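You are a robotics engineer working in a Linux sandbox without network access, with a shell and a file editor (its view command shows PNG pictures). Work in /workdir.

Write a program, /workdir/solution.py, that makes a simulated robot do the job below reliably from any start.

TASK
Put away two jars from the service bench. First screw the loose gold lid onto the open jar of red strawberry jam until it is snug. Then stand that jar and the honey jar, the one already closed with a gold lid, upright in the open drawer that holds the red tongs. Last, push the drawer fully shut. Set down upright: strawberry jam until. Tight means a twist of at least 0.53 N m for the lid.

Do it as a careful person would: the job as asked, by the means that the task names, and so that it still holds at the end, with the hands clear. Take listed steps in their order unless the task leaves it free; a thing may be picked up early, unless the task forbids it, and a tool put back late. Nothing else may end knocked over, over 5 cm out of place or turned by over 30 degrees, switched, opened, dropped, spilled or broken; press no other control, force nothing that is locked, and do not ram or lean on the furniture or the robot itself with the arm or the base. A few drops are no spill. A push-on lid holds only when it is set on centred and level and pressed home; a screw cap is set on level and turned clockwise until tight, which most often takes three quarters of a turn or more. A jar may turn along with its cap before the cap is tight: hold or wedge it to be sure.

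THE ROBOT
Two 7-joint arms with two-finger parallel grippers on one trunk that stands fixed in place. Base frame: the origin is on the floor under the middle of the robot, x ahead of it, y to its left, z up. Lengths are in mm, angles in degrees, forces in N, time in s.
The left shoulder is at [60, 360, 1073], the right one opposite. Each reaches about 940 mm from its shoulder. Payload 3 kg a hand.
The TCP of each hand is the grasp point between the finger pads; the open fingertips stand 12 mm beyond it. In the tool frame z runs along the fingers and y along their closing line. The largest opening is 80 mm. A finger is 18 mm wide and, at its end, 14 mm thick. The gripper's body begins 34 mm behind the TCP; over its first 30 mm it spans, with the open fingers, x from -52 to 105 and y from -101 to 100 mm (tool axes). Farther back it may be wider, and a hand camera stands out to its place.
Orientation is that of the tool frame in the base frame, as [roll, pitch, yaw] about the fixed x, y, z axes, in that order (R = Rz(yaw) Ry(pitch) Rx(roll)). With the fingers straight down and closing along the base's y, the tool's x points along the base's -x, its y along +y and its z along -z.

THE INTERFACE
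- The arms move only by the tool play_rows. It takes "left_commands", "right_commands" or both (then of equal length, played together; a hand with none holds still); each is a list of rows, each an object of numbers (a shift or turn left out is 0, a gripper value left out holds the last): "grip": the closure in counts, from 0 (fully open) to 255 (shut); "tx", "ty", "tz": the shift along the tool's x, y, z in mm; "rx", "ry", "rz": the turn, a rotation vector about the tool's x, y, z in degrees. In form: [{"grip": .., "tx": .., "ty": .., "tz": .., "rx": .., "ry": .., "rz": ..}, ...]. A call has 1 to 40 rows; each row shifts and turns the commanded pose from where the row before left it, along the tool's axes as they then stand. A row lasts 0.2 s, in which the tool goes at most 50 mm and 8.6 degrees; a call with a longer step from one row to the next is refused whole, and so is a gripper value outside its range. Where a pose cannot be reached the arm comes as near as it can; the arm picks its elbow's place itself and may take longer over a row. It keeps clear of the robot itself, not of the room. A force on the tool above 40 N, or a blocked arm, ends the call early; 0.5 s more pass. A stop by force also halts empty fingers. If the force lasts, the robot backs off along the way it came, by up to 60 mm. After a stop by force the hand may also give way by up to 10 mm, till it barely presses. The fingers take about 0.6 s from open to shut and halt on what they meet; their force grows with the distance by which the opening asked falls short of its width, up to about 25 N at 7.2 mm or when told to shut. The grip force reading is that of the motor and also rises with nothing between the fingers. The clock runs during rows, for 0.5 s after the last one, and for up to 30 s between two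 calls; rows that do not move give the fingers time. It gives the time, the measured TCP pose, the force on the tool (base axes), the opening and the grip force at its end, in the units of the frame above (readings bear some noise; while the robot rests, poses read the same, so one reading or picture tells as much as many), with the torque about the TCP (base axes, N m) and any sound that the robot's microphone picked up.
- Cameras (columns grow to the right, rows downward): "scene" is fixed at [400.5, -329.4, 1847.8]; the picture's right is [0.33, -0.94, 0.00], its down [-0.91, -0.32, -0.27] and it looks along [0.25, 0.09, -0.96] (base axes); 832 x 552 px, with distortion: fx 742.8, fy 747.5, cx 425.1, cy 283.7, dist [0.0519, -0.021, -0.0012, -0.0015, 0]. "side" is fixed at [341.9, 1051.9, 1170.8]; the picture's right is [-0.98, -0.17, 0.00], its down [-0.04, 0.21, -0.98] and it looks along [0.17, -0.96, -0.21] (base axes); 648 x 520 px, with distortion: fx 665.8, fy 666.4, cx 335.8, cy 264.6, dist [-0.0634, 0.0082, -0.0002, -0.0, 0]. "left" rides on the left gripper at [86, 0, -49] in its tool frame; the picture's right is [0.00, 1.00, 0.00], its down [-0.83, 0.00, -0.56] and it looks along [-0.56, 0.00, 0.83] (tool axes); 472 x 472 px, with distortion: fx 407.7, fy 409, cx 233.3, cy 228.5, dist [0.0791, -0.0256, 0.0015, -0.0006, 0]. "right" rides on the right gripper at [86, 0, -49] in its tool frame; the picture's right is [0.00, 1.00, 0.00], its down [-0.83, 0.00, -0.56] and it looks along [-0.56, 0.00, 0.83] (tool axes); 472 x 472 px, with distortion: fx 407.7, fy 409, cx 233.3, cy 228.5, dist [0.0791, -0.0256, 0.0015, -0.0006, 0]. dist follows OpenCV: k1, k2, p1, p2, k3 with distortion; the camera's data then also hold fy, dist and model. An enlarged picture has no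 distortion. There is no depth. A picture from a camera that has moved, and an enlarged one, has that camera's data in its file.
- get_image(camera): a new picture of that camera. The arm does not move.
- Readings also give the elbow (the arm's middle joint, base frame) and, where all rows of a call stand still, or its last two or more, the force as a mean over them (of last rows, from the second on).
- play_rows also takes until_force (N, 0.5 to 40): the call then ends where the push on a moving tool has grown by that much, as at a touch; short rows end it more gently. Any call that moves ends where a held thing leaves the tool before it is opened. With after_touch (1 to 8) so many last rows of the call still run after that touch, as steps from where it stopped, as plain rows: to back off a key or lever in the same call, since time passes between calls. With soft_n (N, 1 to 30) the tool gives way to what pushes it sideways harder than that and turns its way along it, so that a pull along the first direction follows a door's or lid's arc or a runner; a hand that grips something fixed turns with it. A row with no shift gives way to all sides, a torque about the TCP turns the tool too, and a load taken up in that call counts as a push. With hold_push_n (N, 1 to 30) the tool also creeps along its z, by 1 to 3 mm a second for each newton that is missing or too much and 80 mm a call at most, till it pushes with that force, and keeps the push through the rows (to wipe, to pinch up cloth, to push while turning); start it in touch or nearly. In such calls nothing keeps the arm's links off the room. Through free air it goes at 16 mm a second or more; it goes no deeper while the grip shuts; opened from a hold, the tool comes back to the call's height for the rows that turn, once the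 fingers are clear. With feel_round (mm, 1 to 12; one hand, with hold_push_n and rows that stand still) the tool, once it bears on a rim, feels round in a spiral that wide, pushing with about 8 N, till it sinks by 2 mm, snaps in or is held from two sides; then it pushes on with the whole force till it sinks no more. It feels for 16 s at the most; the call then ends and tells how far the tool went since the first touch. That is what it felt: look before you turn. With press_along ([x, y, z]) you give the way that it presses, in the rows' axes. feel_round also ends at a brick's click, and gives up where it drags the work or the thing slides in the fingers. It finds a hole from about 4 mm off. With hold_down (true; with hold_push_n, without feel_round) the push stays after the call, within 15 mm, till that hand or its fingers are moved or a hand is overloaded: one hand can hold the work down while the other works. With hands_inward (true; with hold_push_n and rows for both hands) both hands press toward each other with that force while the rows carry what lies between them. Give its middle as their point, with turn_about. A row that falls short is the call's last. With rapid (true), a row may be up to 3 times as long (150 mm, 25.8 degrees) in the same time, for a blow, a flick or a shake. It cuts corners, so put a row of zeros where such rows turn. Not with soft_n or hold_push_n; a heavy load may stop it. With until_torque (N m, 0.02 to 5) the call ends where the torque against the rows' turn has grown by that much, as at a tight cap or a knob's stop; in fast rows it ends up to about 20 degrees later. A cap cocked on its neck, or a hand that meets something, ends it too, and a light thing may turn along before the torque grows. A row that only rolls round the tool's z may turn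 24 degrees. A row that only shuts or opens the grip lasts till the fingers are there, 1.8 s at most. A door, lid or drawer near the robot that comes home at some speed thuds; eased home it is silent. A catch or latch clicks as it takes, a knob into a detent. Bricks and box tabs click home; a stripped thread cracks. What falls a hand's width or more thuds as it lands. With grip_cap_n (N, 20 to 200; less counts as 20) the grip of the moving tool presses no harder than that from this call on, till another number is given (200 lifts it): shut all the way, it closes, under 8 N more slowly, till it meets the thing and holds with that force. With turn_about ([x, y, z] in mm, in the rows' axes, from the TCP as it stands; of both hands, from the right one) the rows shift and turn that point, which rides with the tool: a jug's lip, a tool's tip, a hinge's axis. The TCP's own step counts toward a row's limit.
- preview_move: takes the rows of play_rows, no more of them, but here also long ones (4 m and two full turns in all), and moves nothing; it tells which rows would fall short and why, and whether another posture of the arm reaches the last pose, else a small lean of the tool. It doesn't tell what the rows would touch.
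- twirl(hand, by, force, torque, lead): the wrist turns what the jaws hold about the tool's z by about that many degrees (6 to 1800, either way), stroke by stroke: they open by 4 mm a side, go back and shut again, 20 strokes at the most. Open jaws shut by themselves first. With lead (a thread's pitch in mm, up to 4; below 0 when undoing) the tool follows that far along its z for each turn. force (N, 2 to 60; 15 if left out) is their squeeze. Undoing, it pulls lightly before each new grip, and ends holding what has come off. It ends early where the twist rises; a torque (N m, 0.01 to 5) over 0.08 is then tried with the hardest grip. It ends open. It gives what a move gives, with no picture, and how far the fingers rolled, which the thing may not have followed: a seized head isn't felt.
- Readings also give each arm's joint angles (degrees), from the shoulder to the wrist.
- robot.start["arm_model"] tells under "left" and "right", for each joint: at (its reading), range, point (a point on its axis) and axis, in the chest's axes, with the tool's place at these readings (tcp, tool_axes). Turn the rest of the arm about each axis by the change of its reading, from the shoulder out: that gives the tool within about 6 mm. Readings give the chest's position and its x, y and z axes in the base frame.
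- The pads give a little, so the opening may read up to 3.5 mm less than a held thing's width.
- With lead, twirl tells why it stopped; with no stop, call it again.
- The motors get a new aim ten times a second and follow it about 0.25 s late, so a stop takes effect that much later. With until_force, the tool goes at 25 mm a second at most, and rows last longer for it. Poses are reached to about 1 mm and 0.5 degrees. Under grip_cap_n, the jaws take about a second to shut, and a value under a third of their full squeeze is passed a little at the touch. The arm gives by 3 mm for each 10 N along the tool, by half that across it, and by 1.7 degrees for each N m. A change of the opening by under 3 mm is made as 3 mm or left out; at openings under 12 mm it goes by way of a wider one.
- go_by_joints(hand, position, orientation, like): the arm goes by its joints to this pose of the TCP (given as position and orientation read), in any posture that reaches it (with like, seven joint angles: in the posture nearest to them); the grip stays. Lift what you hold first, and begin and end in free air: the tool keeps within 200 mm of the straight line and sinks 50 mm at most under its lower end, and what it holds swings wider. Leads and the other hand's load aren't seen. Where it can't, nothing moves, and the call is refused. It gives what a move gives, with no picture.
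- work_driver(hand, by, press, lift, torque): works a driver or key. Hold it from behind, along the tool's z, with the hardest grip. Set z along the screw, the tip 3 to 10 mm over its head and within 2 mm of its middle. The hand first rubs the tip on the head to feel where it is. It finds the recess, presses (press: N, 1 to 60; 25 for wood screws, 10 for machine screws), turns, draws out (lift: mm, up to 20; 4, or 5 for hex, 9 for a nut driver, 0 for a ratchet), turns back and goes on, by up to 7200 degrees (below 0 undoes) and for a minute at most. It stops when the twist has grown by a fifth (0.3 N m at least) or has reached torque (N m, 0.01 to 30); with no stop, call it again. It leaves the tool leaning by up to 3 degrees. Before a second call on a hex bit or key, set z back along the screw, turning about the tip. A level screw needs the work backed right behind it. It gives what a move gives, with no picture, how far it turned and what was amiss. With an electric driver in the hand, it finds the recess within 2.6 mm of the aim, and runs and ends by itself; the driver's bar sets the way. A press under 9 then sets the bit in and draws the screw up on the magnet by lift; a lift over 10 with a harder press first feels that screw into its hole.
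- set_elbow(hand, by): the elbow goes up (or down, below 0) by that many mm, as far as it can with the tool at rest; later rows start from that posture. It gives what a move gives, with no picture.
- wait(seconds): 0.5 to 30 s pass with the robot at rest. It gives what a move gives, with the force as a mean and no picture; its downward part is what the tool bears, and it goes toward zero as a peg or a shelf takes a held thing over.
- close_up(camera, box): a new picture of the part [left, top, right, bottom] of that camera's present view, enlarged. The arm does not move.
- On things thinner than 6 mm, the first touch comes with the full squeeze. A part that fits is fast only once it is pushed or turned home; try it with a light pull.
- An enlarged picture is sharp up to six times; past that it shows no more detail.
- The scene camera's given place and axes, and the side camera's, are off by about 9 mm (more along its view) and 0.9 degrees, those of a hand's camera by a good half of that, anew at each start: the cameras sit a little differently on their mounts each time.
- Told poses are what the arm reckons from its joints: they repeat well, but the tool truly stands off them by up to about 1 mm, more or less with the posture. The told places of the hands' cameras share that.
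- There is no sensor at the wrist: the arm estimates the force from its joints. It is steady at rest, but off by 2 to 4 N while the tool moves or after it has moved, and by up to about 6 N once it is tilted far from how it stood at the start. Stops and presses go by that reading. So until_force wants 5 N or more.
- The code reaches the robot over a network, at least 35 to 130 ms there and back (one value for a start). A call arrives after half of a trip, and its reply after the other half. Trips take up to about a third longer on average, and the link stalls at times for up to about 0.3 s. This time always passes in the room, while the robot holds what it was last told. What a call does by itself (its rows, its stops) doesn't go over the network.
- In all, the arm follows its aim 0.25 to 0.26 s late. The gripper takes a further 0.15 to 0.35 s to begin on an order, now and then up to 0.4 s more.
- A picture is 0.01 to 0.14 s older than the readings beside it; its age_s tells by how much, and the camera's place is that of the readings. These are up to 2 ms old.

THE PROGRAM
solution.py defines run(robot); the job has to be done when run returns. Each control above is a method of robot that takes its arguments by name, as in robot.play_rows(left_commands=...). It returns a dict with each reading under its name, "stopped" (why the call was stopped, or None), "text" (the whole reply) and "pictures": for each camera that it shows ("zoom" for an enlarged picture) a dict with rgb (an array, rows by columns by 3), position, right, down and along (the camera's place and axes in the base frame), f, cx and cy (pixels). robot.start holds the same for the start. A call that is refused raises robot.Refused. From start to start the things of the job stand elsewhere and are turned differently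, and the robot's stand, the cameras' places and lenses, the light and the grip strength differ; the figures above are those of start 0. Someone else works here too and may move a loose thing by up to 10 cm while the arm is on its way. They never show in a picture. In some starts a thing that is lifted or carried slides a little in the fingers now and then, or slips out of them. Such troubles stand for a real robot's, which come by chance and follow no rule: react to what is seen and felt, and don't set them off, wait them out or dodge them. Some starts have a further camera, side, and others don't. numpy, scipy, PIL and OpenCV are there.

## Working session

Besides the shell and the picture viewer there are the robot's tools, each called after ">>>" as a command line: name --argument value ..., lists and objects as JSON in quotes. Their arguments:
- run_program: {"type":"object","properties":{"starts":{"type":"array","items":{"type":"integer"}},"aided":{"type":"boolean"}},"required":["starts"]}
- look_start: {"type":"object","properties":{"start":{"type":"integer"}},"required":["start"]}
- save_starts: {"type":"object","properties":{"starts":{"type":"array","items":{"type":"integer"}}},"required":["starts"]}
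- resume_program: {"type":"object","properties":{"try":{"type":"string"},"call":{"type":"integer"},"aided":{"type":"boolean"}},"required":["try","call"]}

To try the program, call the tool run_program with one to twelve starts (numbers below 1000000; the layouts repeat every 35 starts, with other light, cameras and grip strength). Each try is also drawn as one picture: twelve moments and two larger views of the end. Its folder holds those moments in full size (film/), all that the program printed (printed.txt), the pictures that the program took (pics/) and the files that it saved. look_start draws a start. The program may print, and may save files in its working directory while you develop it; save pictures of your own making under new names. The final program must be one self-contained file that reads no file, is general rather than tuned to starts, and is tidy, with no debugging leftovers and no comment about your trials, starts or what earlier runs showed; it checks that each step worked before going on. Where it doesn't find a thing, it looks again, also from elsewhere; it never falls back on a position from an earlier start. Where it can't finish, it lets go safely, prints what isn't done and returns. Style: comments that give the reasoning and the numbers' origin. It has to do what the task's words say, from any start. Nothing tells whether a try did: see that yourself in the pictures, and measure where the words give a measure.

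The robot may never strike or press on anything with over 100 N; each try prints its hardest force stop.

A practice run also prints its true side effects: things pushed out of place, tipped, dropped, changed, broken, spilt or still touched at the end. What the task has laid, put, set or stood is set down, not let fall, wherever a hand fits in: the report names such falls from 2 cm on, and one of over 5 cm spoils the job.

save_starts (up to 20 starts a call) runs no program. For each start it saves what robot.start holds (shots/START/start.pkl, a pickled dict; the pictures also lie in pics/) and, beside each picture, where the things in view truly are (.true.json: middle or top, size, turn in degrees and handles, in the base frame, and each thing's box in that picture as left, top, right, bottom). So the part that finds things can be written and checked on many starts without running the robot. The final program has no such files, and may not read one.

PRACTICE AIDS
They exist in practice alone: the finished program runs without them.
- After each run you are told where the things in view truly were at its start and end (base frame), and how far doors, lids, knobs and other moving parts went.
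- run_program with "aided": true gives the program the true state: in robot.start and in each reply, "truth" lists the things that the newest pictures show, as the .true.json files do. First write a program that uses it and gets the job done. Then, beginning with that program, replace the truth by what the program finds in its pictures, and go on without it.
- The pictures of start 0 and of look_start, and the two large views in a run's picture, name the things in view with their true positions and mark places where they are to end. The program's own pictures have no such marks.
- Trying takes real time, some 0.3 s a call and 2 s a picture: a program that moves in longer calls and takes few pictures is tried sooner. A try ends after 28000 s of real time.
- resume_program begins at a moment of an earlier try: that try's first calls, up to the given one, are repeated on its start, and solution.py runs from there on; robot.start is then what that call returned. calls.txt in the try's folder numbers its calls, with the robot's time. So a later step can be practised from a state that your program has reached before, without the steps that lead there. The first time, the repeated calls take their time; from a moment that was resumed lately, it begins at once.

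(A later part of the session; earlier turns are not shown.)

```bash
cd /workdir && sed -n 420,880p solution.py
```

```text
    def to_box(local, box):
        outside = np.maximum(np.maximum(box[0] - local, local - box[1]), 0)
        return np.linalg.norm(outside, axis=1).min()

    if not len(points):
        return np.inf
    local = (points - position) @ attitude(*angles)
    unspun = (points - position) @ attitude(*angles[:2])
    return min(to_box(unspun, WRIST_BOX), *(to_box(local, box) for box in HAND_BOXES))


class Arm:
    """One arm.  Poses are a TCP position and the angles that `attitude` takes; the
    angles are not wrapped, so they also say which way round the wrist turns."""

    def __init__(self, robot, readings, name):
        self.robot, self.readings, self.name = robot, readings, name
        # The arms mirror each other.  Joint 7 lets the right hand spin from -119 to 209
        # degrees off its bearing from the shoulder, the left hand from -209 to 119.
        self.side = 1.0 if name == "right" else -1.0
        model = robot.start["arm_model"][name]
        self.shoulder = np.add(robot.start["chest position"], model["point"][1])
        view = -self.axes[:, 0]
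        self.angles = np.array([np.degrees(np.arctan2(view[1], view[0])), 0.0, 0.0])
        self.camera_error = None
        self.finger_pictures = [robot.start["pictures"][name]]   # all with the fingers open
        self.load = None        # name of the thing in the fingers

    def read(self, what):
        return np.array(self.readings[f"{self.name}_{what}"], float)

    @property
    def position(self):
        return self.read("position")

    @property
    def axes(self):
        return Rotation.from_euler("xyz", self.read("orientation"), degrees=True).as_matrix()

    def bearing_to(self, point):
        offset = point[:2] - self.shoulder[:2]
        return float(np.degrees(np.arctan2(offset[1], offset[0])))

    def opposite(self, angles):
        """The attitude half a turn away that lies within joint 7's range."""
        return (*angles[:2], angles[2] + (180 if angles[2] < self.side * 45 else -180))

    def wound_up(self, place):
        """The upright attitude over a place from which a full clockwise stroke starts."""
        return (self.bearing_to(place), 0, self.side * 45 + STROKE / 2)

    def stretch(self, position, angles=(0.0, 0.0, 0.0)):
        """Distance from the shoulder to the wrist's centre at this pose."""
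        fingers = attitude(*angles)[:, 2]
        offset = position - WRIST_BEHIND * fingers - self.shoulder
        along = offset @ fingers
        return float(np.hypot(along, np.linalg.norm(offset - along * fingers) - WRIST_ASIDE))

    def drawn_in(self, position, angles=(0.0, 0.0, 0.0)):
        """The position, moved toward the shoulder as far as the reach demands."""
        while self.stretch(position, angles) > FULL_STRETCH:
            position = position - 2.0 * unit(self.bearing_to(position))
        return position

    def play(self, rows, **options):
        """Play rows, 40 to a call; tell why they were stopped, if they were."""
        for first in range(0, len(rows), 40):
            reply = self.robot.play_rows(
                **{f"{self.name}_commands": rows[first:first + 40]}, **options)
            self.readings.update(reply)
            if reply["stopped"]:
                return reply["stopped"]
        return None

    def go(self, position, angles=None, step=40.0, **options):
        """Go straight to a pose in steps of at most `step` mm; tell why it stopped early."""
        start, first = self.position, self.angles
        last = first if angles is None else np.array(angles, float)
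        # What the present attitude lacks of its nominal one is made up along the way.
        lack = Rotation.from_matrix(attitude(*first).T @ self.axes).as_rotvec()
        swing = abs(last[1] - first[1]) + np.degrees(np.linalg.norm(lack))
        if max(first[1], last[1]) > 0:
            swing += abs(last[0] - first[0]) + abs(last[2] - first[2])
        else:
            swing += abs(last[0] + last[2] - first[0] - first[2])
        # A row may turn 8.6 degrees at most.
        count = int(np.ceil(max(1, np.linalg.norm(position - start) / step, swing / 8.0)))
        # Shorter rows at both ends spare the load a jolt.
        shares = [0.35, 0.7] + [1.0] * (count - 2) + [0.7, 0.35] if count > 2 else [1.0] * count
        parts = np.cumsum([0.0] + shares) / sum(shares)
        places = [start + part * (position - start) for part in parts]
        turns = [first + part * (last - first) for part in parts]
        frames = [attitude(*turn) @ Rotation.from_rotvec((1 - part) * lack).as_matrix()
                  for turn, part in zip(turns, parts)]
        rows = []
        for i in range(len(shares)):
            shift = (places[i + 1] - places[i]) @ frames[i]
            turn = Rotation.from_matrix(frames[i].T @ frames[i + 1]).as_rotvec(degrees=True)
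            rows.append(dict(zip(("tx", "ty", "tz", "rx", "ry", "rz"),
                                 map(float, (*shift, *turn)))))
        stopped = self.play(rows, **options)
        self.angles = last
        if stopped:
            misses = [np.linalg.norm(place - self.position)
                      + 100 * np.linalg.norm(frame - self.axes)
                      for place, frame in zip(places, frames)]
            self.angles = turns[int(np.argmin(misses))]
        self.check_load(stopped)
        return stopped

    def move(self, position, angles=None, step=40.0, within=3.0):
        """Go through free air and end `within` so many mm of the position."""
        if self.load:
            step = min(step, 28.0)      # an easy 140 mm a second
        for _ in range(3):
            stopped = self.go(position, angles, step)
            if stopped:
                raise Trouble(f"the {self.name} arm was stopped: {stopped}")
            if np.linalg.norm(position - self.position) <= within:
                return
        if np.linalg.norm(position - self.position) > max(within, 4.0):
            raise Trouble(f"the {self.name} arm cannot reach {np.round(position)}")

    def swing(self, position, angles, joints=None):
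        """Go by the joints, high over the bench.  Straight moves let the elbow drift toward
        a joint's stop; this brings back the plain posture, with the elbow on top."""
        bearing = self.bearing_to(position)
        if joints is None:
            joints = [self.side * bearing, 20, 0, 80, 0, 80 - angles[1],
                      self.side * (bearing - angles[0] - angles[2])]
        turn = Rotation.from_matrix(attitude(*angles)).as_euler("xyz", degrees=True)
        try:
            reply = self.robot.go_by_joints(
                hand=self.name, position=[float(v) for v in position],
                orientation=turn.tolist(), like=[float(v) for v in joints])
        except self.robot.Refused:
            self.move(position, angles)
            return
        self.readings.update(reply)
        if reply["stopped"]:
            raise Trouble(f"the {self.name} arm was stopped: {reply['stopped']}")
        self.angles = np.array(angles, float)

    def rise(self):
        if self.position[2] < SAFE_Z - 10:
            self.move(self.drawn_in(at_height(self.position, SAFE_Z), self.angles), within=60)

    def travel(self, position, angles):
        """Take the empty hand to a pose from above."""
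        self.rise()
        self.swing(self.drawn_in(at_height(position, max(position[2], SAFE_Z)), angles), angles)
        if position[2] < SAFE_Z:
            self.move(position)

    def park(self):
        """Stand beside the shoulder, out of the other arm's way."""
        place = np.array([300.0, -self.side * 500, 1300])
        if np.linalg.norm(place - self.position) > 20:
            self.travel(place, (0, 0, 0))

    def feel(self, position, force=TOUCH, step=4.0):
        """Creep to a position; tell whether something was touched on the way."""
        return bool(self.go(position, step=step, until_force=force))

    def spin(self, clockwise, rate, **options):
        """Turn about the fingers' axis, `rate` degrees a row; give the angle turned."""
        count = int(np.ceil(clockwise / rate))
        before = self.axes
        stopped = self.play([{"rz": clockwise / count}] * count, **options)
        turn = before.T @ self.axes
        turned = (np.degrees(np.arctan2(turn[1, 0], turn[0, 0])) + 20) % 360 - 20
        self.angles = self.angles - [0.0, 0.0, turned]
        self.check_load(stopped)
        return turned

    def open(self):
        self.load = None
        self.play([{"grip": 0}])

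    def close(self):
        """Shut the fingers; give the width that they met."""
        self.play([{"grip": 255}])
        return float(self.read("opening"))

    def check_load(self, stopped):
        # Everything that is carried here is over 50 mm wide.
        if self.load and (self.read("opening") < 48.0 or "left the tool" in (stopped or "")):
            name, self.load = self.load, None
            raise Slip(f"the {name} slipped out of the {self.name} hand")

    def picture(self):
        picture = self.robot.get_image(camera=self.name)["pictures"][self.name]
        if self.read("opening") > 79:
            self.finger_pictures.append(picture)
        return picture

    def look(self):
        return View(self.picture(), self.camera_error)


# ------------------------------------------------------------------------- planning

Shift = namedtuple("Shift", "name arm angles spot")
LEAST_ROOM = 10.0       # between the hand and a bystander: the error of a distant sighting
LEANS = (0, 20, 35, 50, 62)     # at the last, shoulder, wrist and TCP stand in one line
CARRY = 25.0            # loads travel this far over the bench, so a slip does no harm


class Bench:
    """What stands where on the worktop, and how the hands can get at it."""

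    def __init__(self, arms):
        self.arms = arms
        self.places = {}
        self.spots = []         # places along the front edge to which things may be moved
        self.note_lid_off()

    def note_lid_on(self):
        self.shapes = {"jam jar": SHUT_JAM, "honey jar": HONEY}
        self.places.pop("lid", None)

    def note_lid_off(self):
        self.shapes = {"lid": LID, "jam jar": OPEN_JAM, "honey jar": HONEY}

    def grip(self, name, place, angles=(0.0, 0.0, 0.0)):
        """The TCP's position for holding a thing that stands at a place."""
        lean = np.radians(angles[1])
        # A fingertip ends 12 mm beyond the TCP and is 18 mm wide.
        return place + (self.shapes[name].tips + 12 * np.cos(lean) + 9 * np.sin(lean)) * UP

    def others(self, name):
        return [other for other in self.places if other != name]

    def room(self, name, position, angles):
        """Clearance between the hand and the things other than the named one."""
        points = [circle(self.places[other] + height * UP, radius, 16)
                  for other in self.others(name)
                  for height in np.arange(self.shapes[other].top, 0, -20)
                  for radius in (15, JAR_RADIUS if height < 85 else 31)]
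        return hand_clearance(position, angles, np.concatenate(points)) if points else np.inf

    def can_grasp(self, name, arm, place, angles, slack=0.0):
        """Clearance for coming in along the fingers to a thing at a place, else zero."""
        grip, fingers = self.grip(name, place, angles), attitude(*angles)[:, 2]
        # No lean reaches further than the last, so it is given the benefit of the doubt.
        most = FULL_STRETCH + 20 if angles[1] == LEANS[-1] else EASY_STRETCH + slack
        if not (LEAST_STRETCH if angles[1] else 0) < arm.stretch(grip, angles) < most:
            return 0.0
        room = min(self.room(name, grip - back * fingers, angles) for back in (0, 35, 70))
        return room if room > LEAST_ROOM else 0.0

    def grasps(self, name, arm, leans=(0,)):
        """The attitudes in which the arm can take a thing, best first."""
        place = self.places[name]
        bearing = arm.bearing_to(place)
        rated = []
        for lean in leans:
            # An upright hand must have room in joint 7 to look from the opposite side too.
            # A leaning one keeps its camera on top, clear of the bench.
            for spin in (180,) if lean else (*range(-90, 16, 15), *range(75, 181, 15)):
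                angles = (bearing, lean, arm.side * spin)
                room = self.can_grasp(name, arm, place, angles)
                if room:
                    rated.append((lean + abs(spin) / 20 - min(room, 30), angles))
        return [angles for _, angles in sorted(rated)]

    def is_handy(self, name, arm):
        """Whether the arm can work on the thing with an upright hand."""
        # Fingers that turn above the jam jar sweep 62 mm round it, at the honey's height.
        crowded = (name == "jam jar" and "honey jar" in self.places
                   and apart(self.places[name], self.places["honey jar"]) < 110)
        return not crowded and bool(self.grasps(name, arm))

    def way_is_clear(self, name, arm, angles, spot):
        """Whether a thing can be carried straight to a spot, just over the bench."""
        for part in np.linspace(0.1, 1, 10):
            place = self.places[name] + part * (spot - self.places[name])
            turned = (arm.bearing_to(place), *angles[1:])
            if self.room(name, self.grip(name, place, turned) + CARRY * UP, turned) < LEAST_ROOM:
                return False
            for other in self.others(name):
                least = min(2 * JAR_RADIUS + 20, apart(self.places[name], self.places[other]))
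                if other != "lid" and apart(place, self.places[other]) < least:
                    return False
        return True

    def best_shift(self, name, cost):
        """The cheapest move of a thing to a free spot, by either arm, or None."""
        start = self.places[name]
        # Leaning further, the hand's back would scrape the bench beside the flat lid.
        leans = LEANS[:3] if name == "lid" else LEANS
        holds = [(arm, angles) for arm in self.arms for angles in self.grasps(name, arm, leans)]
        holds.sort(key=lambda hold: hold[1][1])

        def total(spot):
            # Things 125 mm apart leave room for the open fingers, 170 mm for the hand's body.
            gap = min([apart(spot, self.places[other]) for other in self.others(name)] + [170])
            return cost(spot) + apart(spot, start) + 3 * (170 - gap) + (np.inf if gap < 125 else 0)

        for spot in sorted(self.spots, key=total):
            if total(spot) >= cost(start):
                break
            for arm, angles in holds:
                turned = (arm.bearing_to(spot), *angles[1:])
                if (self.can_grasp(name, arm, spot, turned)
                        and self.way_is_clear(name, arm, angles, spot)):
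                    return Shift(name, arm, angles, spot)
        return None

    def next_shift(self, name, arm):
        """A move that brings a thing nearer to being handy for the arm, or None."""
        place = self.places[name]

        def excess(spot):
            return arm.stretch(self.grip(name, spot)) - (EASY_STRETCH - 12)

        def awkward(spot):
            # Costs count as mm of carrying, and outweigh any carry across the bench.
            if excess(spot) > 0:
                return 500 + 4 * excess(spot)
            return 800 if apart(spot, place) < 30 else 0

        shift = self.best_shift(name, awkward)
        if shift:
            return shift
        # It is hemmed in: clear the lanes along which the hands would come.
        lanes = [place - back * unit(each.bearing_to(place))
                 for each in self.arms for back in (0, 80, 160, 240)]

        def in_the_way(spot):
            return 8 * max(0, 200 - min(apart(spot, point) for point in lanes))

        for other in sorted(self.others(name), key=lambda other: -in_the_way(self.places[other])):
            shift = self.best_shift(other, in_the_way)
            if shift:
                return shift
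        return None

    def plan(self, names, arm):
        """The moves that make all the named things handy for the arm, or None."""
        future, shifts = copy.copy(self), []
        while len(shifts) < 6:
            unhandy = [name for name in names if not future.is_handy(name, arm)]
            if not unhandy:
                return shifts
            shift = future.next_shift(unhandy[0], arm)
            if not shift:
                break
            future.places = {**future.places, shift.name: shift.spot}
            shifts.append(shift)
        return None


# -------------------------------------------------------------------------- the job

SEATED = 109.0          # height of the lid's top when it rests on the start of the thread
MEETING = np.array([540.0, 0.0, 1200.0])    # midway between the arms, clear of the bench
TURNING = np.array([520.0, 0.0, 1320.0])    # up here joint 7 rolls a level hand right over
OVER_JARS = 1130.0      # a jar that hangs from the TCP at this height clears a standing one
TIGHT = 0.53            # N m, from the task
TWIST_ERROR = 0.14      # the most by which the wrists' torque estimates overrate a twist
EDGE_ERROR = 15.0       # of the worktop's edge: a hand camera's 5 mm and half degree, at 1 m
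ATTEMPTS = 12


def holder_route(holder):
    """Where the hand that holds the glass stands aside, waits beside the jar, and grips it."""
    # It comes in level from its own side, its camera underneath, and takes the glass near
    # its foot with the middle of the pads.
    inward = np.array([0.0, holder.side, 0.0])
    hold = MEETING - 70 * UP - 6 * inward
    return hold - 240 * inward + 70 * UP, hold - 140 * inward, hold


class Job:
    def __init__(self, robot):
        self.robot = robot
        readings = dict(robot.start)
        self.arms = [Arm(robot, readings, name) for name in ("right", "left")]
        self.bench = Bench(self.arms)
        self.close_looks = {}   # thing -> its place as last seen from near by
        self.drawer = None
        self.tongs = None       # points that the tongs cover on the drawer's floor
        self.holder = None      # the arm that has come over to hold the glass
        self.stowed = {}        # jar -> its place on the drawer's floor
        self.under_way = None   # the jar that has left for the drawer but is not yet seen in it
        self.pushes = 0
        self.last_trouble = None
        self.steps = [("screw the lid tight", self.close_jam),
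                      ("stand the jam jar in the drawer", lambda: self.stow("jam jar")),
                      ("stand the honey jar in the drawer", lambda: self.stow("honey jar")),
                      ("push the drawer shut", self.shut_drawer)]

    def run(self):
        """Work through the steps.  After any trouble, start from a fresh look at the bench."""
        for attempt in range(ATTEMPTS):
            try:
                self.clear_hands()
                if self.under_way:
                    self.look_for_stray()
                if len(self.stowed) < 2:
                    self.survey(attempt)
                while self.steps:
                    self.steps[0][1]()
                    self.steps.pop(0)
                break
            except (Trouble, self.robot.Refused) as trouble:
                print(f"Trying again: {trouble}.")
                self.last_trouble = trouble
        for _ in range(2):
            try:
                self.clear_hands()
                break
            except (Trouble, self.robot.Refused) as trouble:
                print(f"Could not draw back: {trouble}.")
        if self.steps:
            print("Not done: " + "; ".join(words for words, _ in self.steps) + ".")

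    def clear_hands(self):
        """Put down whatever is held and stand both arms aside."""
        if self.holder:
            self.dismiss_holder()
        for arm in self.arms:
            if arm.load:
                self.put_down(arm, self.bench.places[arm.load])
            elif arm.read("opening") < 75:
                arm.open()
        # The arm that reaches furthest across leaves first.
        for arm in sorted(self.arms, key=lambda arm: arm.side * arm.position[1], reverse=True):
            arm.park()

    def other_arm(self, arm):
        return next(other for other in self.arms if other is not arm)

    # ---- looking

    def survey(self, attempt):
        """Find the drawer and the things, from a different stand at each attempt."""
        # With headings 35 degrees apart, the 60 degree pictures overlap and span the bench.
        ahead, aside = ((420, 300), (520, 180), (580, 420))[attempt % 3]
        views = []
        for arm in self.arms:
            pictures = []
            for heading in (-35, 0, 35):
                arm.travel(np.array([ahead, -arm.side * aside, 1340.0]), (arm.side * heading, 0, 0))
                pictures.append(arm.picture())
            arm.camera_error = mounting_error(arm.finger_pictures, arm.position, arm.axes)
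            views += [View(picture, arm.camera_error) for picture in pictures]
            arm.park()
        if self.drawer is None:
            self.measure_drawer(guess_drawer(views))
        self.find_things(views)

    def look_in_drawer(self, drawer):
        arm = min(self.arms, key=lambda arm: apart(arm.shoulder, drawer.origin))
        # Leaning back by 22 degrees turns the camera's slanted view almost straight down.
        arm.travel(drawer.point(90, 0, 1130), (drawer.bearing, -22, 0))
        view = arm.look()
        arm.park()
        return view
```

```bash
cd /workdir && sed -n 880,1296p solution.py
```

```text
    def measure_drawer(self, guess):
        if guess is None:
            raise Trouble("the red tongs were not seen")
        view = self.look_in_drawer(guess)
        drawer = drawer_fit(view, guess)
        if drawer is None:
            raise Trouble("no open drawer was seen round the tongs")
        self.drawer, self.tongs = drawer, tongs_points(view)
        # From a jar's radius behind the worktop's edge to short of the appliances.
        self.bench.spots = [drawer.point(drawer.edge + depth, left, BENCH_Z)
                            for depth in range(48, 190, 20)
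                            for left in range(-800, int(BENCH_END) - 55, 20)]

    def find_things(self, views):
        bench = self.bench
        lids, mouths, capped = (agreed_places(views, shape, self.drawer)
                                for shape in (LID, OPEN_JAM, HONEY))
        # After a mishap the lid may be on or off its jar, whatever was meant.
        if bench.places and not self.stowed:
            if lids and mouths and len(capped) < 2:
                bench.note_lid_off()
            elif len(capped) >= 2 and not lids:
                bench.note_lid_on()
        if self.stowed:
            seen = {"honey jar": capped}
        elif "lid" in bench.shapes:
            seen = {"lid": lids, "jam jar": mouths, "honey jar": capped}
        elif len(capped) < 2:
            raise Trouble("one of the jars was not seen")
        else:
            # Shut, the jars look alike from above; each is the one nearer its last place.
            capped = sorted(capped[:2], key=lambda place: apart(place, bench.places["jam jar"])
                            - apart(place, bench.places["honey jar"]))
            seen = {"jam jar": capped[:1], "honey jar": capped[1:]}
        for name, places in seen.items():
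            if not places:
                raise Trouble(f"the {name} was not seen")
        for name, places in seen.items():
            # A close look is worth more than a distant one that may only be a little off.
            close = self.close_looks.get(name, places[0])
            bench.places[name] = close if apart(close, places[0]) < 40 else places[0]

    def sight(self, arm, name):
        """Look for a thing near its known place, and note where it stands now."""
        shape, known, start = self.bench.shapes[name], self.bench.places[name], arm.position
        looks = []
        # A lamp mirrored in a lid or in the jam bleaches it; a step aside gets rid of that.
        for aside in (0, 55, -55):
            if aside:
                arm.move(arm.drawn_in(start + aside * arm.axes[:, 1], arm.angles), within=8)
            # Someone may have moved it by 100 mm.  From near by, a clean outline scores over 0.7.
            found = [(place, score) for place, score in sightings(arm.look(), shape)
                     if score > 0.5 and apart(place, known) < 130]
            if found:
                looks.append(min(found, key=lambda look: apart(look[0], known)))
                if looks[-1][1] > 0.7:
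                    break
        if aside:
            arm.move(start)
        if not looks:
            self.close_looks.pop(name, None)
            raise Trouble(f"the {name} is no longer where it was")
        place, _ = max(looks, key=lambda look: look[1])
        self.bench.places[name] = self.close_looks[name] = place
        return place

    def viewpoint(self, arm, name, angles):
        """A pose from which the hand sees a thing closely, with the fingers above all else."""
        grip = self.bench.grip(name, self.bench.places[name], angles)
        # The jars' tops are at 1007 mm at most; a hand that holds the lid needs 20 mm more.
        height = 1060 if angles[1] or name == "lid" else 1080
        return arm.drawn_in(at_height(grip - 70 * attitude(*angles)[:, 2], height), angles)

    def inspect(self, arm, name, angles):
        """Sight a thing from its viewpoint, following it if it stands off its known place."""
        for _ in range(3):
            known = self.bench.places[name]
            arm.move(self.viewpoint(arm, name, angles), angles)
            if apart(self.sight(arm, name), known) < 20:
                return self.bench.places[name]
        raise Trouble(f"the {name} does not stay in its place")

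    def pinpoint(self, arm, name, angles):
        """Sight a thing from opposite sides, so that the camera's errors cancel."""
        first = self.inspect(arm, name, arm.opposite(angles))
        second = self.inspect(arm, name, angles)
        if apart(first, second) > 8:
            raise Trouble(f"the {name} has been moved")
        self.bench.places[name] = (first + second) / 2

    # ---- handling

    def approach(self, arm, name, angles, exactly):
        """Go to a thing and look at it closely; give the TCP's position for gripping it."""
        bench = self.bench
        self.other_arm(arm).park()
        first = arm.opposite(angles) if exactly else angles
        arm.travel(self.viewpoint(arm, name, first), first)
        (self.pinpoint if exactly else self.inspect)(arm, name, angles)
        if not bench.can_grasp(name, arm, bench.places[name], angles, slack=15):
            raise Trouble(f"the {name} stands awkwardly")
        return arm.drawn_in(bench.grip(name, bench.places[name], angles), angles)

    def grasp(self, arm, name, grip):
        """Come in along the fingers and grip a thing."""
        if arm.angles[1]:
            arm.move(grip - 60 * attitude(*arm.angles)[:, 2], step=15)
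        if arm.feel(grip):
            raise Trouble(f"the {arm.name} hand met something on its way to the {name}")
        self.take_hold(arm, name)

    def fetch(self, arm, name, angles, exactly=False):
        self.grasp(arm, name, self.approach(arm, name, angles, exactly))

    def take_hold(self, arm, name):
        # The pads give by up to 3.5 mm; a grip that is off centre reads less still.
        if abs(arm.close() - self.bench.shapes[name].width) > 3.5:
            raise Trouble(f"the {name} was missed")
        arm.load = name

    def lower(self, arm, position):
        """Lower the load till it stands, expected with the TCP at this position; let go."""
        # It touches early if it has slid down in the fingers.
        arm.move(position + 14 * UP, step=20)
        if not arm.feel(position - 8 * UP, step=1.2):
            raise Trouble(f"nothing was felt under the {arm.load}")
        arm.open()
        arm.move(arm.position - 60 * arm.axes[:, 2], step=15, within=8)

    def put_down(self, arm, spot):
        """Set the load down on the bench."""
        name, angles = arm.load, (arm.bearing_to(spot), *arm.angles[1:])
        grip = self.bench.grip(name, spot, angles)
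        height = max(arm.position[2], grip[2] + CARRY)
        arm.move(arm.drawn_in(at_height(arm.position, height), arm.angles), step=10)
        arm.move(arm.drawn_in(at_height(grip, height), angles), angles)
        self.lower(arm, grip)
        self.bench.places[name] = self.close_looks[name] = spot

    def make_handy(self, names):
        """Rearrange the bench till an arm that reaches the drawer can work on these things;
        give that arm."""
        arms = [arm for arm in self.arms if self.berth(arm) is not None]
        for _ in range(6):
            plans = [(shifts, arm) for arm in arms
                     if (shifts := self.bench.plan(names, arm)) is not None]
            if not plans:
                break
            shifts, arm = min(plans, key=lambda plan: (len(plan[0]), sum(
                apart(plan[1].shoulder, self.bench.places[name]) for name in names)))
            if not shifts:
                return arm
            name, mover, angles, spot = shifts[0]
            self.fetch(mover, name, angles)
            self.put_down(mover, spot)
        raise Trouble(f"there is no way to get at the {' and '.join(names)}")

    # ---- the lid

    def close_jam(self):
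        bench = self.bench
        arm = self.make_handy([name for name in ("jam jar", "lid") if name in bench.shapes])
        wound_up = arm.wound_up(bench.places["jam jar"])
        if "lid" in bench.shapes:
            self.set_lid_on(arm, wound_up)
        else:
            self.fetch(arm, "jam jar", wound_up, exactly=True)
        # Pressed onto the bench, the jar stays behind till the lid has run down the thread.
        if arm.spin(STROKE, 10, hold_push_n=12) < STROKE - 60:
            raise Trouble("the lid could not be run down")
        self.tighten(arm)

    def fetch_lid(self, arm):
        """Take the lid from above and lift it over the jars, the right way up."""
        grip = self.approach(arm, "lid", self.bench.grasps("lid", arm)[0], exactly=True)
        # A lid that has fallen may lie on its top, and its outline is the same either way.
        upside_down = self.last_trouble and self.feels_hollow(arm, grip)
        self.grasp(arm, "lid", grip)
        arm.move(arm.drawn_in(at_height(arm.position, 1060)), step=15)
        if upside_down:
            self.turn_lid_over(arm)

    def feels_hollow(self, arm, grip):
        """Whether the shut fingers meet nothing in the lid's middle, 9 mm below its top."""
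        arm.move(grip + 30 * UP, step=20)
        arm.close()
        touched = arm.feel(grip + 2 * UP, step=2)
        arm.move(grip + 30 * UP, step=10)
        arm.open()
        return not touched

    def turn_lid_over(self, arm):
        """Let the other hand pinch the held lid by its edge, roll it over and give it back."""
        helper = self.other_arm(arm)
        inward = np.array([0.0, helper.side, 0.0])
        # The lid's middle is 8 mm below the TCP.  The pads reach just over its rim, which
        # keeps the hands' bodies apart, and open to 30 mm, which fits under the upper one.
        edge = TURNING - 8 * UP - 27 * inward
        back, aside = edge - 90 * inward, edge - 220 * inward
        ajar = [{"grip": 160}]
        level, before, after = ((helper.side * 90, 89.9, helper.side * spin)
                                for spin in (0, -90, 90))
        helper.swing(aside, level, LEVEL_POSTURE)
        try:
            # The upper hand turns its camera, which juts out, away from the helper.
            bearing = arm.bearing_to(TURNING)
            arm.rise()
            arm.move(TURNING, (bearing, 0, arm.side * 90 - bearing))
            helper.play(ajar)
            helper.move(back, before)
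            helper.move(edge, step=8, within=1.5)
            if abs(helper.close() - LID_HEIGHT) > 4:
                raise Trouble("the lid's edge was missed")
            arm.open()
            helper.move(back, step=15)
            helper.move(back, after)
            helper.move(edge, step=8, within=1.5)
            self.take_hold(arm, "lid")
        finally:
            helper.play(ajar)
            helper.move(aside, step=20)
            helper.open()
            helper.park()

    def set_lid_on(self, arm, angles):
        bench = self.bench
        self.fetch_lid(arm)
        self.pinpoint(arm, "jam jar", angles)
        if not bench.can_grasp("jam jar", arm, bench.places["jam jar"], angles, slack=15):
            raise Trouble("the jam jar stands awkwardly")
        seat = bench.places["jam jar"] + SEATED * UP
        arm.move(seat + 28 * UP, step=12)
        seat += arm.position - held_lid_fit(arm.look(), arm.position)
        arm.move(seat + 14 * UP, step=6, within=0.7)
        if not arm.feel(seat - 8 * UP, step=1.0):
            raise Trouble("the lid did not meet the jar")
        # A lid that is off centre by more than its play lands on the rim, 7 mm too high.
        if arm.position[2] > seat[2] + 3.5:
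            arm.check_load(arm.play([{}] * 4, hold_push_n=8, feel_round=5))
        if arm.position[2] > seat[2] + 3.5:
            raise Trouble("the lid did not go onto the neck")
        bench.note_lid_on()
        arm.load = "jam jar"

    def tighten(self, arm):
        """Lift the jar by its lid into the other hand, and twist."""
        holder = self.other_arm(arm)
        aside, beside, hold = holder_route(holder)
        arm.move(arm.position + 20 * UP, step=5)
        holder.swing(aside, (holder.side * 90, 89.9, 0), LEVEL_POSTURE)
        self.holder = holder
        arm.move(arm.drawn_in(at_height(arm.position, MEETING[2])))
        # The jar can tilt about either hand's closing line, and works its way out of the
        # fingers when the two line up.  So a stroke runs from 30 degrees before the
        # crosswise position to 30 degrees after it.
        bearing = arm.bearing_to(MEETING)
        wound_up = (bearing, 0, arm.side * 90 - 60 - bearing)
        arm.move(MEETING, wound_up)
        holder.move(beside)
        holder.move(hold, step=12)
        # Long skidding works the jar down out of both grips, so two strokes are the most.
        for _ in range(2):
            if holder.close() < JAR_RADIUS:
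                self.bench.note_lid_off()
                self.bench.places["lid"], arm.load = self.close_looks["lid"], "lid"
                raise Trouble("the jar did not come along with its lid")
            twist = self.stroke(arm, holder)
            if twist > TIGHT + TWIST_ERROR:
                print(f"The lid is tight: it took a twist of {twist:.2f} N m.")
                self.dismiss_holder()
                return
            holder.open()
            arm.move(MEETING, wound_up)
        raise Trouble("the lid did not come tight")

    def stroke(self, arm, holder):
        """Turn the lid by up to 60 degrees in small steps; give the highest torque reached."""
        def torque():
            # Both wrists bear the same twist, and their errors are independent.
            return (arm.read("wrist_torque")[2] - holder.read("wrist_torque")[2]) / 2

        slack, highest = torque(), 0.0
        for _ in range(20):
            arm.spin(3, 1.5)
            twist = torque() - slack
            highest = max(highest, twist)
            # Aim at a double margin.  Where the pads skid first, the single one will do;
            # short of that, turn on till they wedge again.
            skidding = twist < highest - TWIST_ERROR
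            if highest > TIGHT + (1 if skidding else 2) * TWIST_ERROR:
                break
        return highest

    def dismiss_holder(self):
        """Take the holder away, but only once the jar hangs from the other hand."""
        holder, arm = self.holder, self.other_arm(self.holder)
        if not arm.load and JAR_RADIUS < holder.read("opening") < 75:
            arm.open()
            self.take_hold(arm, "jam jar")
        holder.open()
        aside, beside, _ = holder_route(holder)
        if apart(holder.position, aside) > 50:
            holder.move(beside, step=20)
            holder.move(aside)
        self.holder = None
        holder.park()

    # ---- the drawer

    def berth(self, arm):
        """The roomiest place on the drawer's floor that the arm reaches, or None."""
        drawer, rated = self.drawer, []
        # The wrist passes the worktop's edge at 100 mm, and the open hand the side walls.
        for depth in range(70, int(drawer.edge) - 100, 4):
            for left in range(-140, 141, 10):
                place = drawer.point(depth, left, FLOOR_Z)
                to_tongs = np.linalg.norm(self.tongs[:, :2] - place[:2], axis=1).min(initial=np.inf)
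                room = min(depth - WALL_DEPTH, to_tongs) - JAR_RADIUS
                # The open fingers need 62 mm beside the jar, and the other jar's lid 31.
                if (room > 8 and arm.stretch(place + 100 * UP) < EASY_STRETCH
                        and all(apart(place, other) > 115 for other in self.stowed.values())):
                    rated.append((min(room, 18) - apart(place, arm.shoulder) / 100, tuple(place)))
        return np.array(max(rated)[1]) if rated else None

    def stow(self, name):
        if name in self.stowed:
            return
        bench = self.bench
        arm = next((arm for arm in self.arms if arm.load == name), None)
        if arm is None:
            arm = self.make_handy([name])
            self.fetch(arm, name, bench.grasps(name, arm)[0])
            arm.move(arm.position + CARRY * UP, step=8)
        place = self.berth(arm)
        # The camera faces the robot: on the other side it would hit the worktop.
        bearing = arm.bearing_to(place)
        angles = (bearing, 0, self.drawer.bearing - bearing)
        if arm.position[2] < OVER_JARS and bench.others(name):
            arm.move(arm.drawn_in(at_height(arm.position, OVER_JARS)))
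        self.under_way = name
        arm.move(at_height(place, arm.position[2]), angles)
        self.lower(arm, bench.grip(name, place))
        arm.move(arm.position + 30 * UP)
        if not self.has_arrived(arm.look()):
            raise Trouble(f"the {name} is not seen standing in the drawer")

    def has_arrived(self, view):
        """Whether the jar under way shows its lid level and at its full height over the
        drawer's floor; if so, it is noted as stowed."""
        name = self.under_way
        shape = self.bench.shapes[name]
        for place, _ in sightings(view, shape._replace(top=shape.top + FLOOR_Z - BENCH_Z)):
            depth, left = self.drawer.local(place)
            if (0 < depth < self.drawer.edge + OVERHANG and abs(left) < INNER_HALF
                    and all(apart(place, other) > 50 for other in self.stowed.values())):
                self.stowed[name], self.under_way = at_height(place, FLOOR_Z), None
                del self.bench.places[name]
                return True
        return False

    def look_for_stray(self):
        """See whether the jar that met trouble on its way stands in the drawer after all."""
        name = self.under_way
        if self.has_arrived(self.look_in_drawer(self.drawer)):
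            if isinstance(self.last_trouble, Slip):
                print(f"Not done: set the {name} down; it fell, and stands upright in the drawer.")

    def shut_drawer(self):
        """Push the drawer half way by its panel, then home by its handle."""
        drawer = self.drawer
        touch = HANDLE_DEPTH - 17       # the bar's radius and half a leaning finger
        home = touch + drawer.edge + OVERHANG
        # For the last stretch the hand leans, so that the wrist clears the worktop.
        upright, tilted, leaning = ((drawer.bearing, lean, 0) for lean in (0, 12, 28))
        # So low down, an arm works best about 520 mm from its shoulder; much nearer, it
        # folds up.  If one way fails, the next best is taken.
        ways = [(arm, left) for arm in self.arms for left in (-60, 0, 60)
                if arm.stretch(drawer.point(home, left, HANDLE_Z), leaning) < EASY_STRETCH]
        if not ways:
            raise Trouble("the drawer's handle is out of reach")
        ways.sort(key=lambda way: abs(apart(drawer.point(0, way[1], 0), way[0].shoulder) - 520))
        arm, left = ways[self.pushes % len(ways)]
        self.pushes += 1
        self.other_arm(arm).park()

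        def push(depth, z, angles, step, force):
            return arm.go(drawer.point(depth, left, z), angles, step, until_force=force)

        # With the drawer far out, a hand as low as the handle would meet the robot's body.
        # Runners and catch take up to 25 N.
        upper = PANEL_Z - 10
        half_way = drawer.edge - 90     # keeps the upright wrist off the worktop's edge
        arm.travel(drawer.point(-30, left, 800), upright)
        arm.close()
        arm.move(drawer.point(-30, left, upper), step=20)
        try:
            if push(half_way - 9, upper, upright, 6, 33):
                raise Trouble("the drawer sticks")
            before = half_way + touch - 20
            arm.move(drawer.point(before, left, upper), tilted, step=20)
            arm.move(drawer.point(before, left, HANDLE_Z), step=15)
            push(before + 60, HANDLE_Z, leaning, 6, 33)
            # Ease it home.  Beyond the edge's error, the arm gives by 8 mm under 25 N.
            push(home - EDGE_ERROR, HANDLE_Z, leaning, 6, 33)
            met = push(home + 2 * EDGE_ERROR, HANDLE_Z, leaning, 1.2, 25)
            short = home - drawer.local(arm.position)[0]
        finally:
            # Back out from under the worktop before anything else moves the arm.
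            depth = min(drawer.local(arm.position)[0] - 10, home - 120)
            arm.move(drawer.point(depth, left, arm.position[2] + 10), step=15, within=15)
        if not met or short > EDGE_ERROR:
            raise Trouble("the drawer did not go home")


def run(robot):
    Job(robot).run()
```

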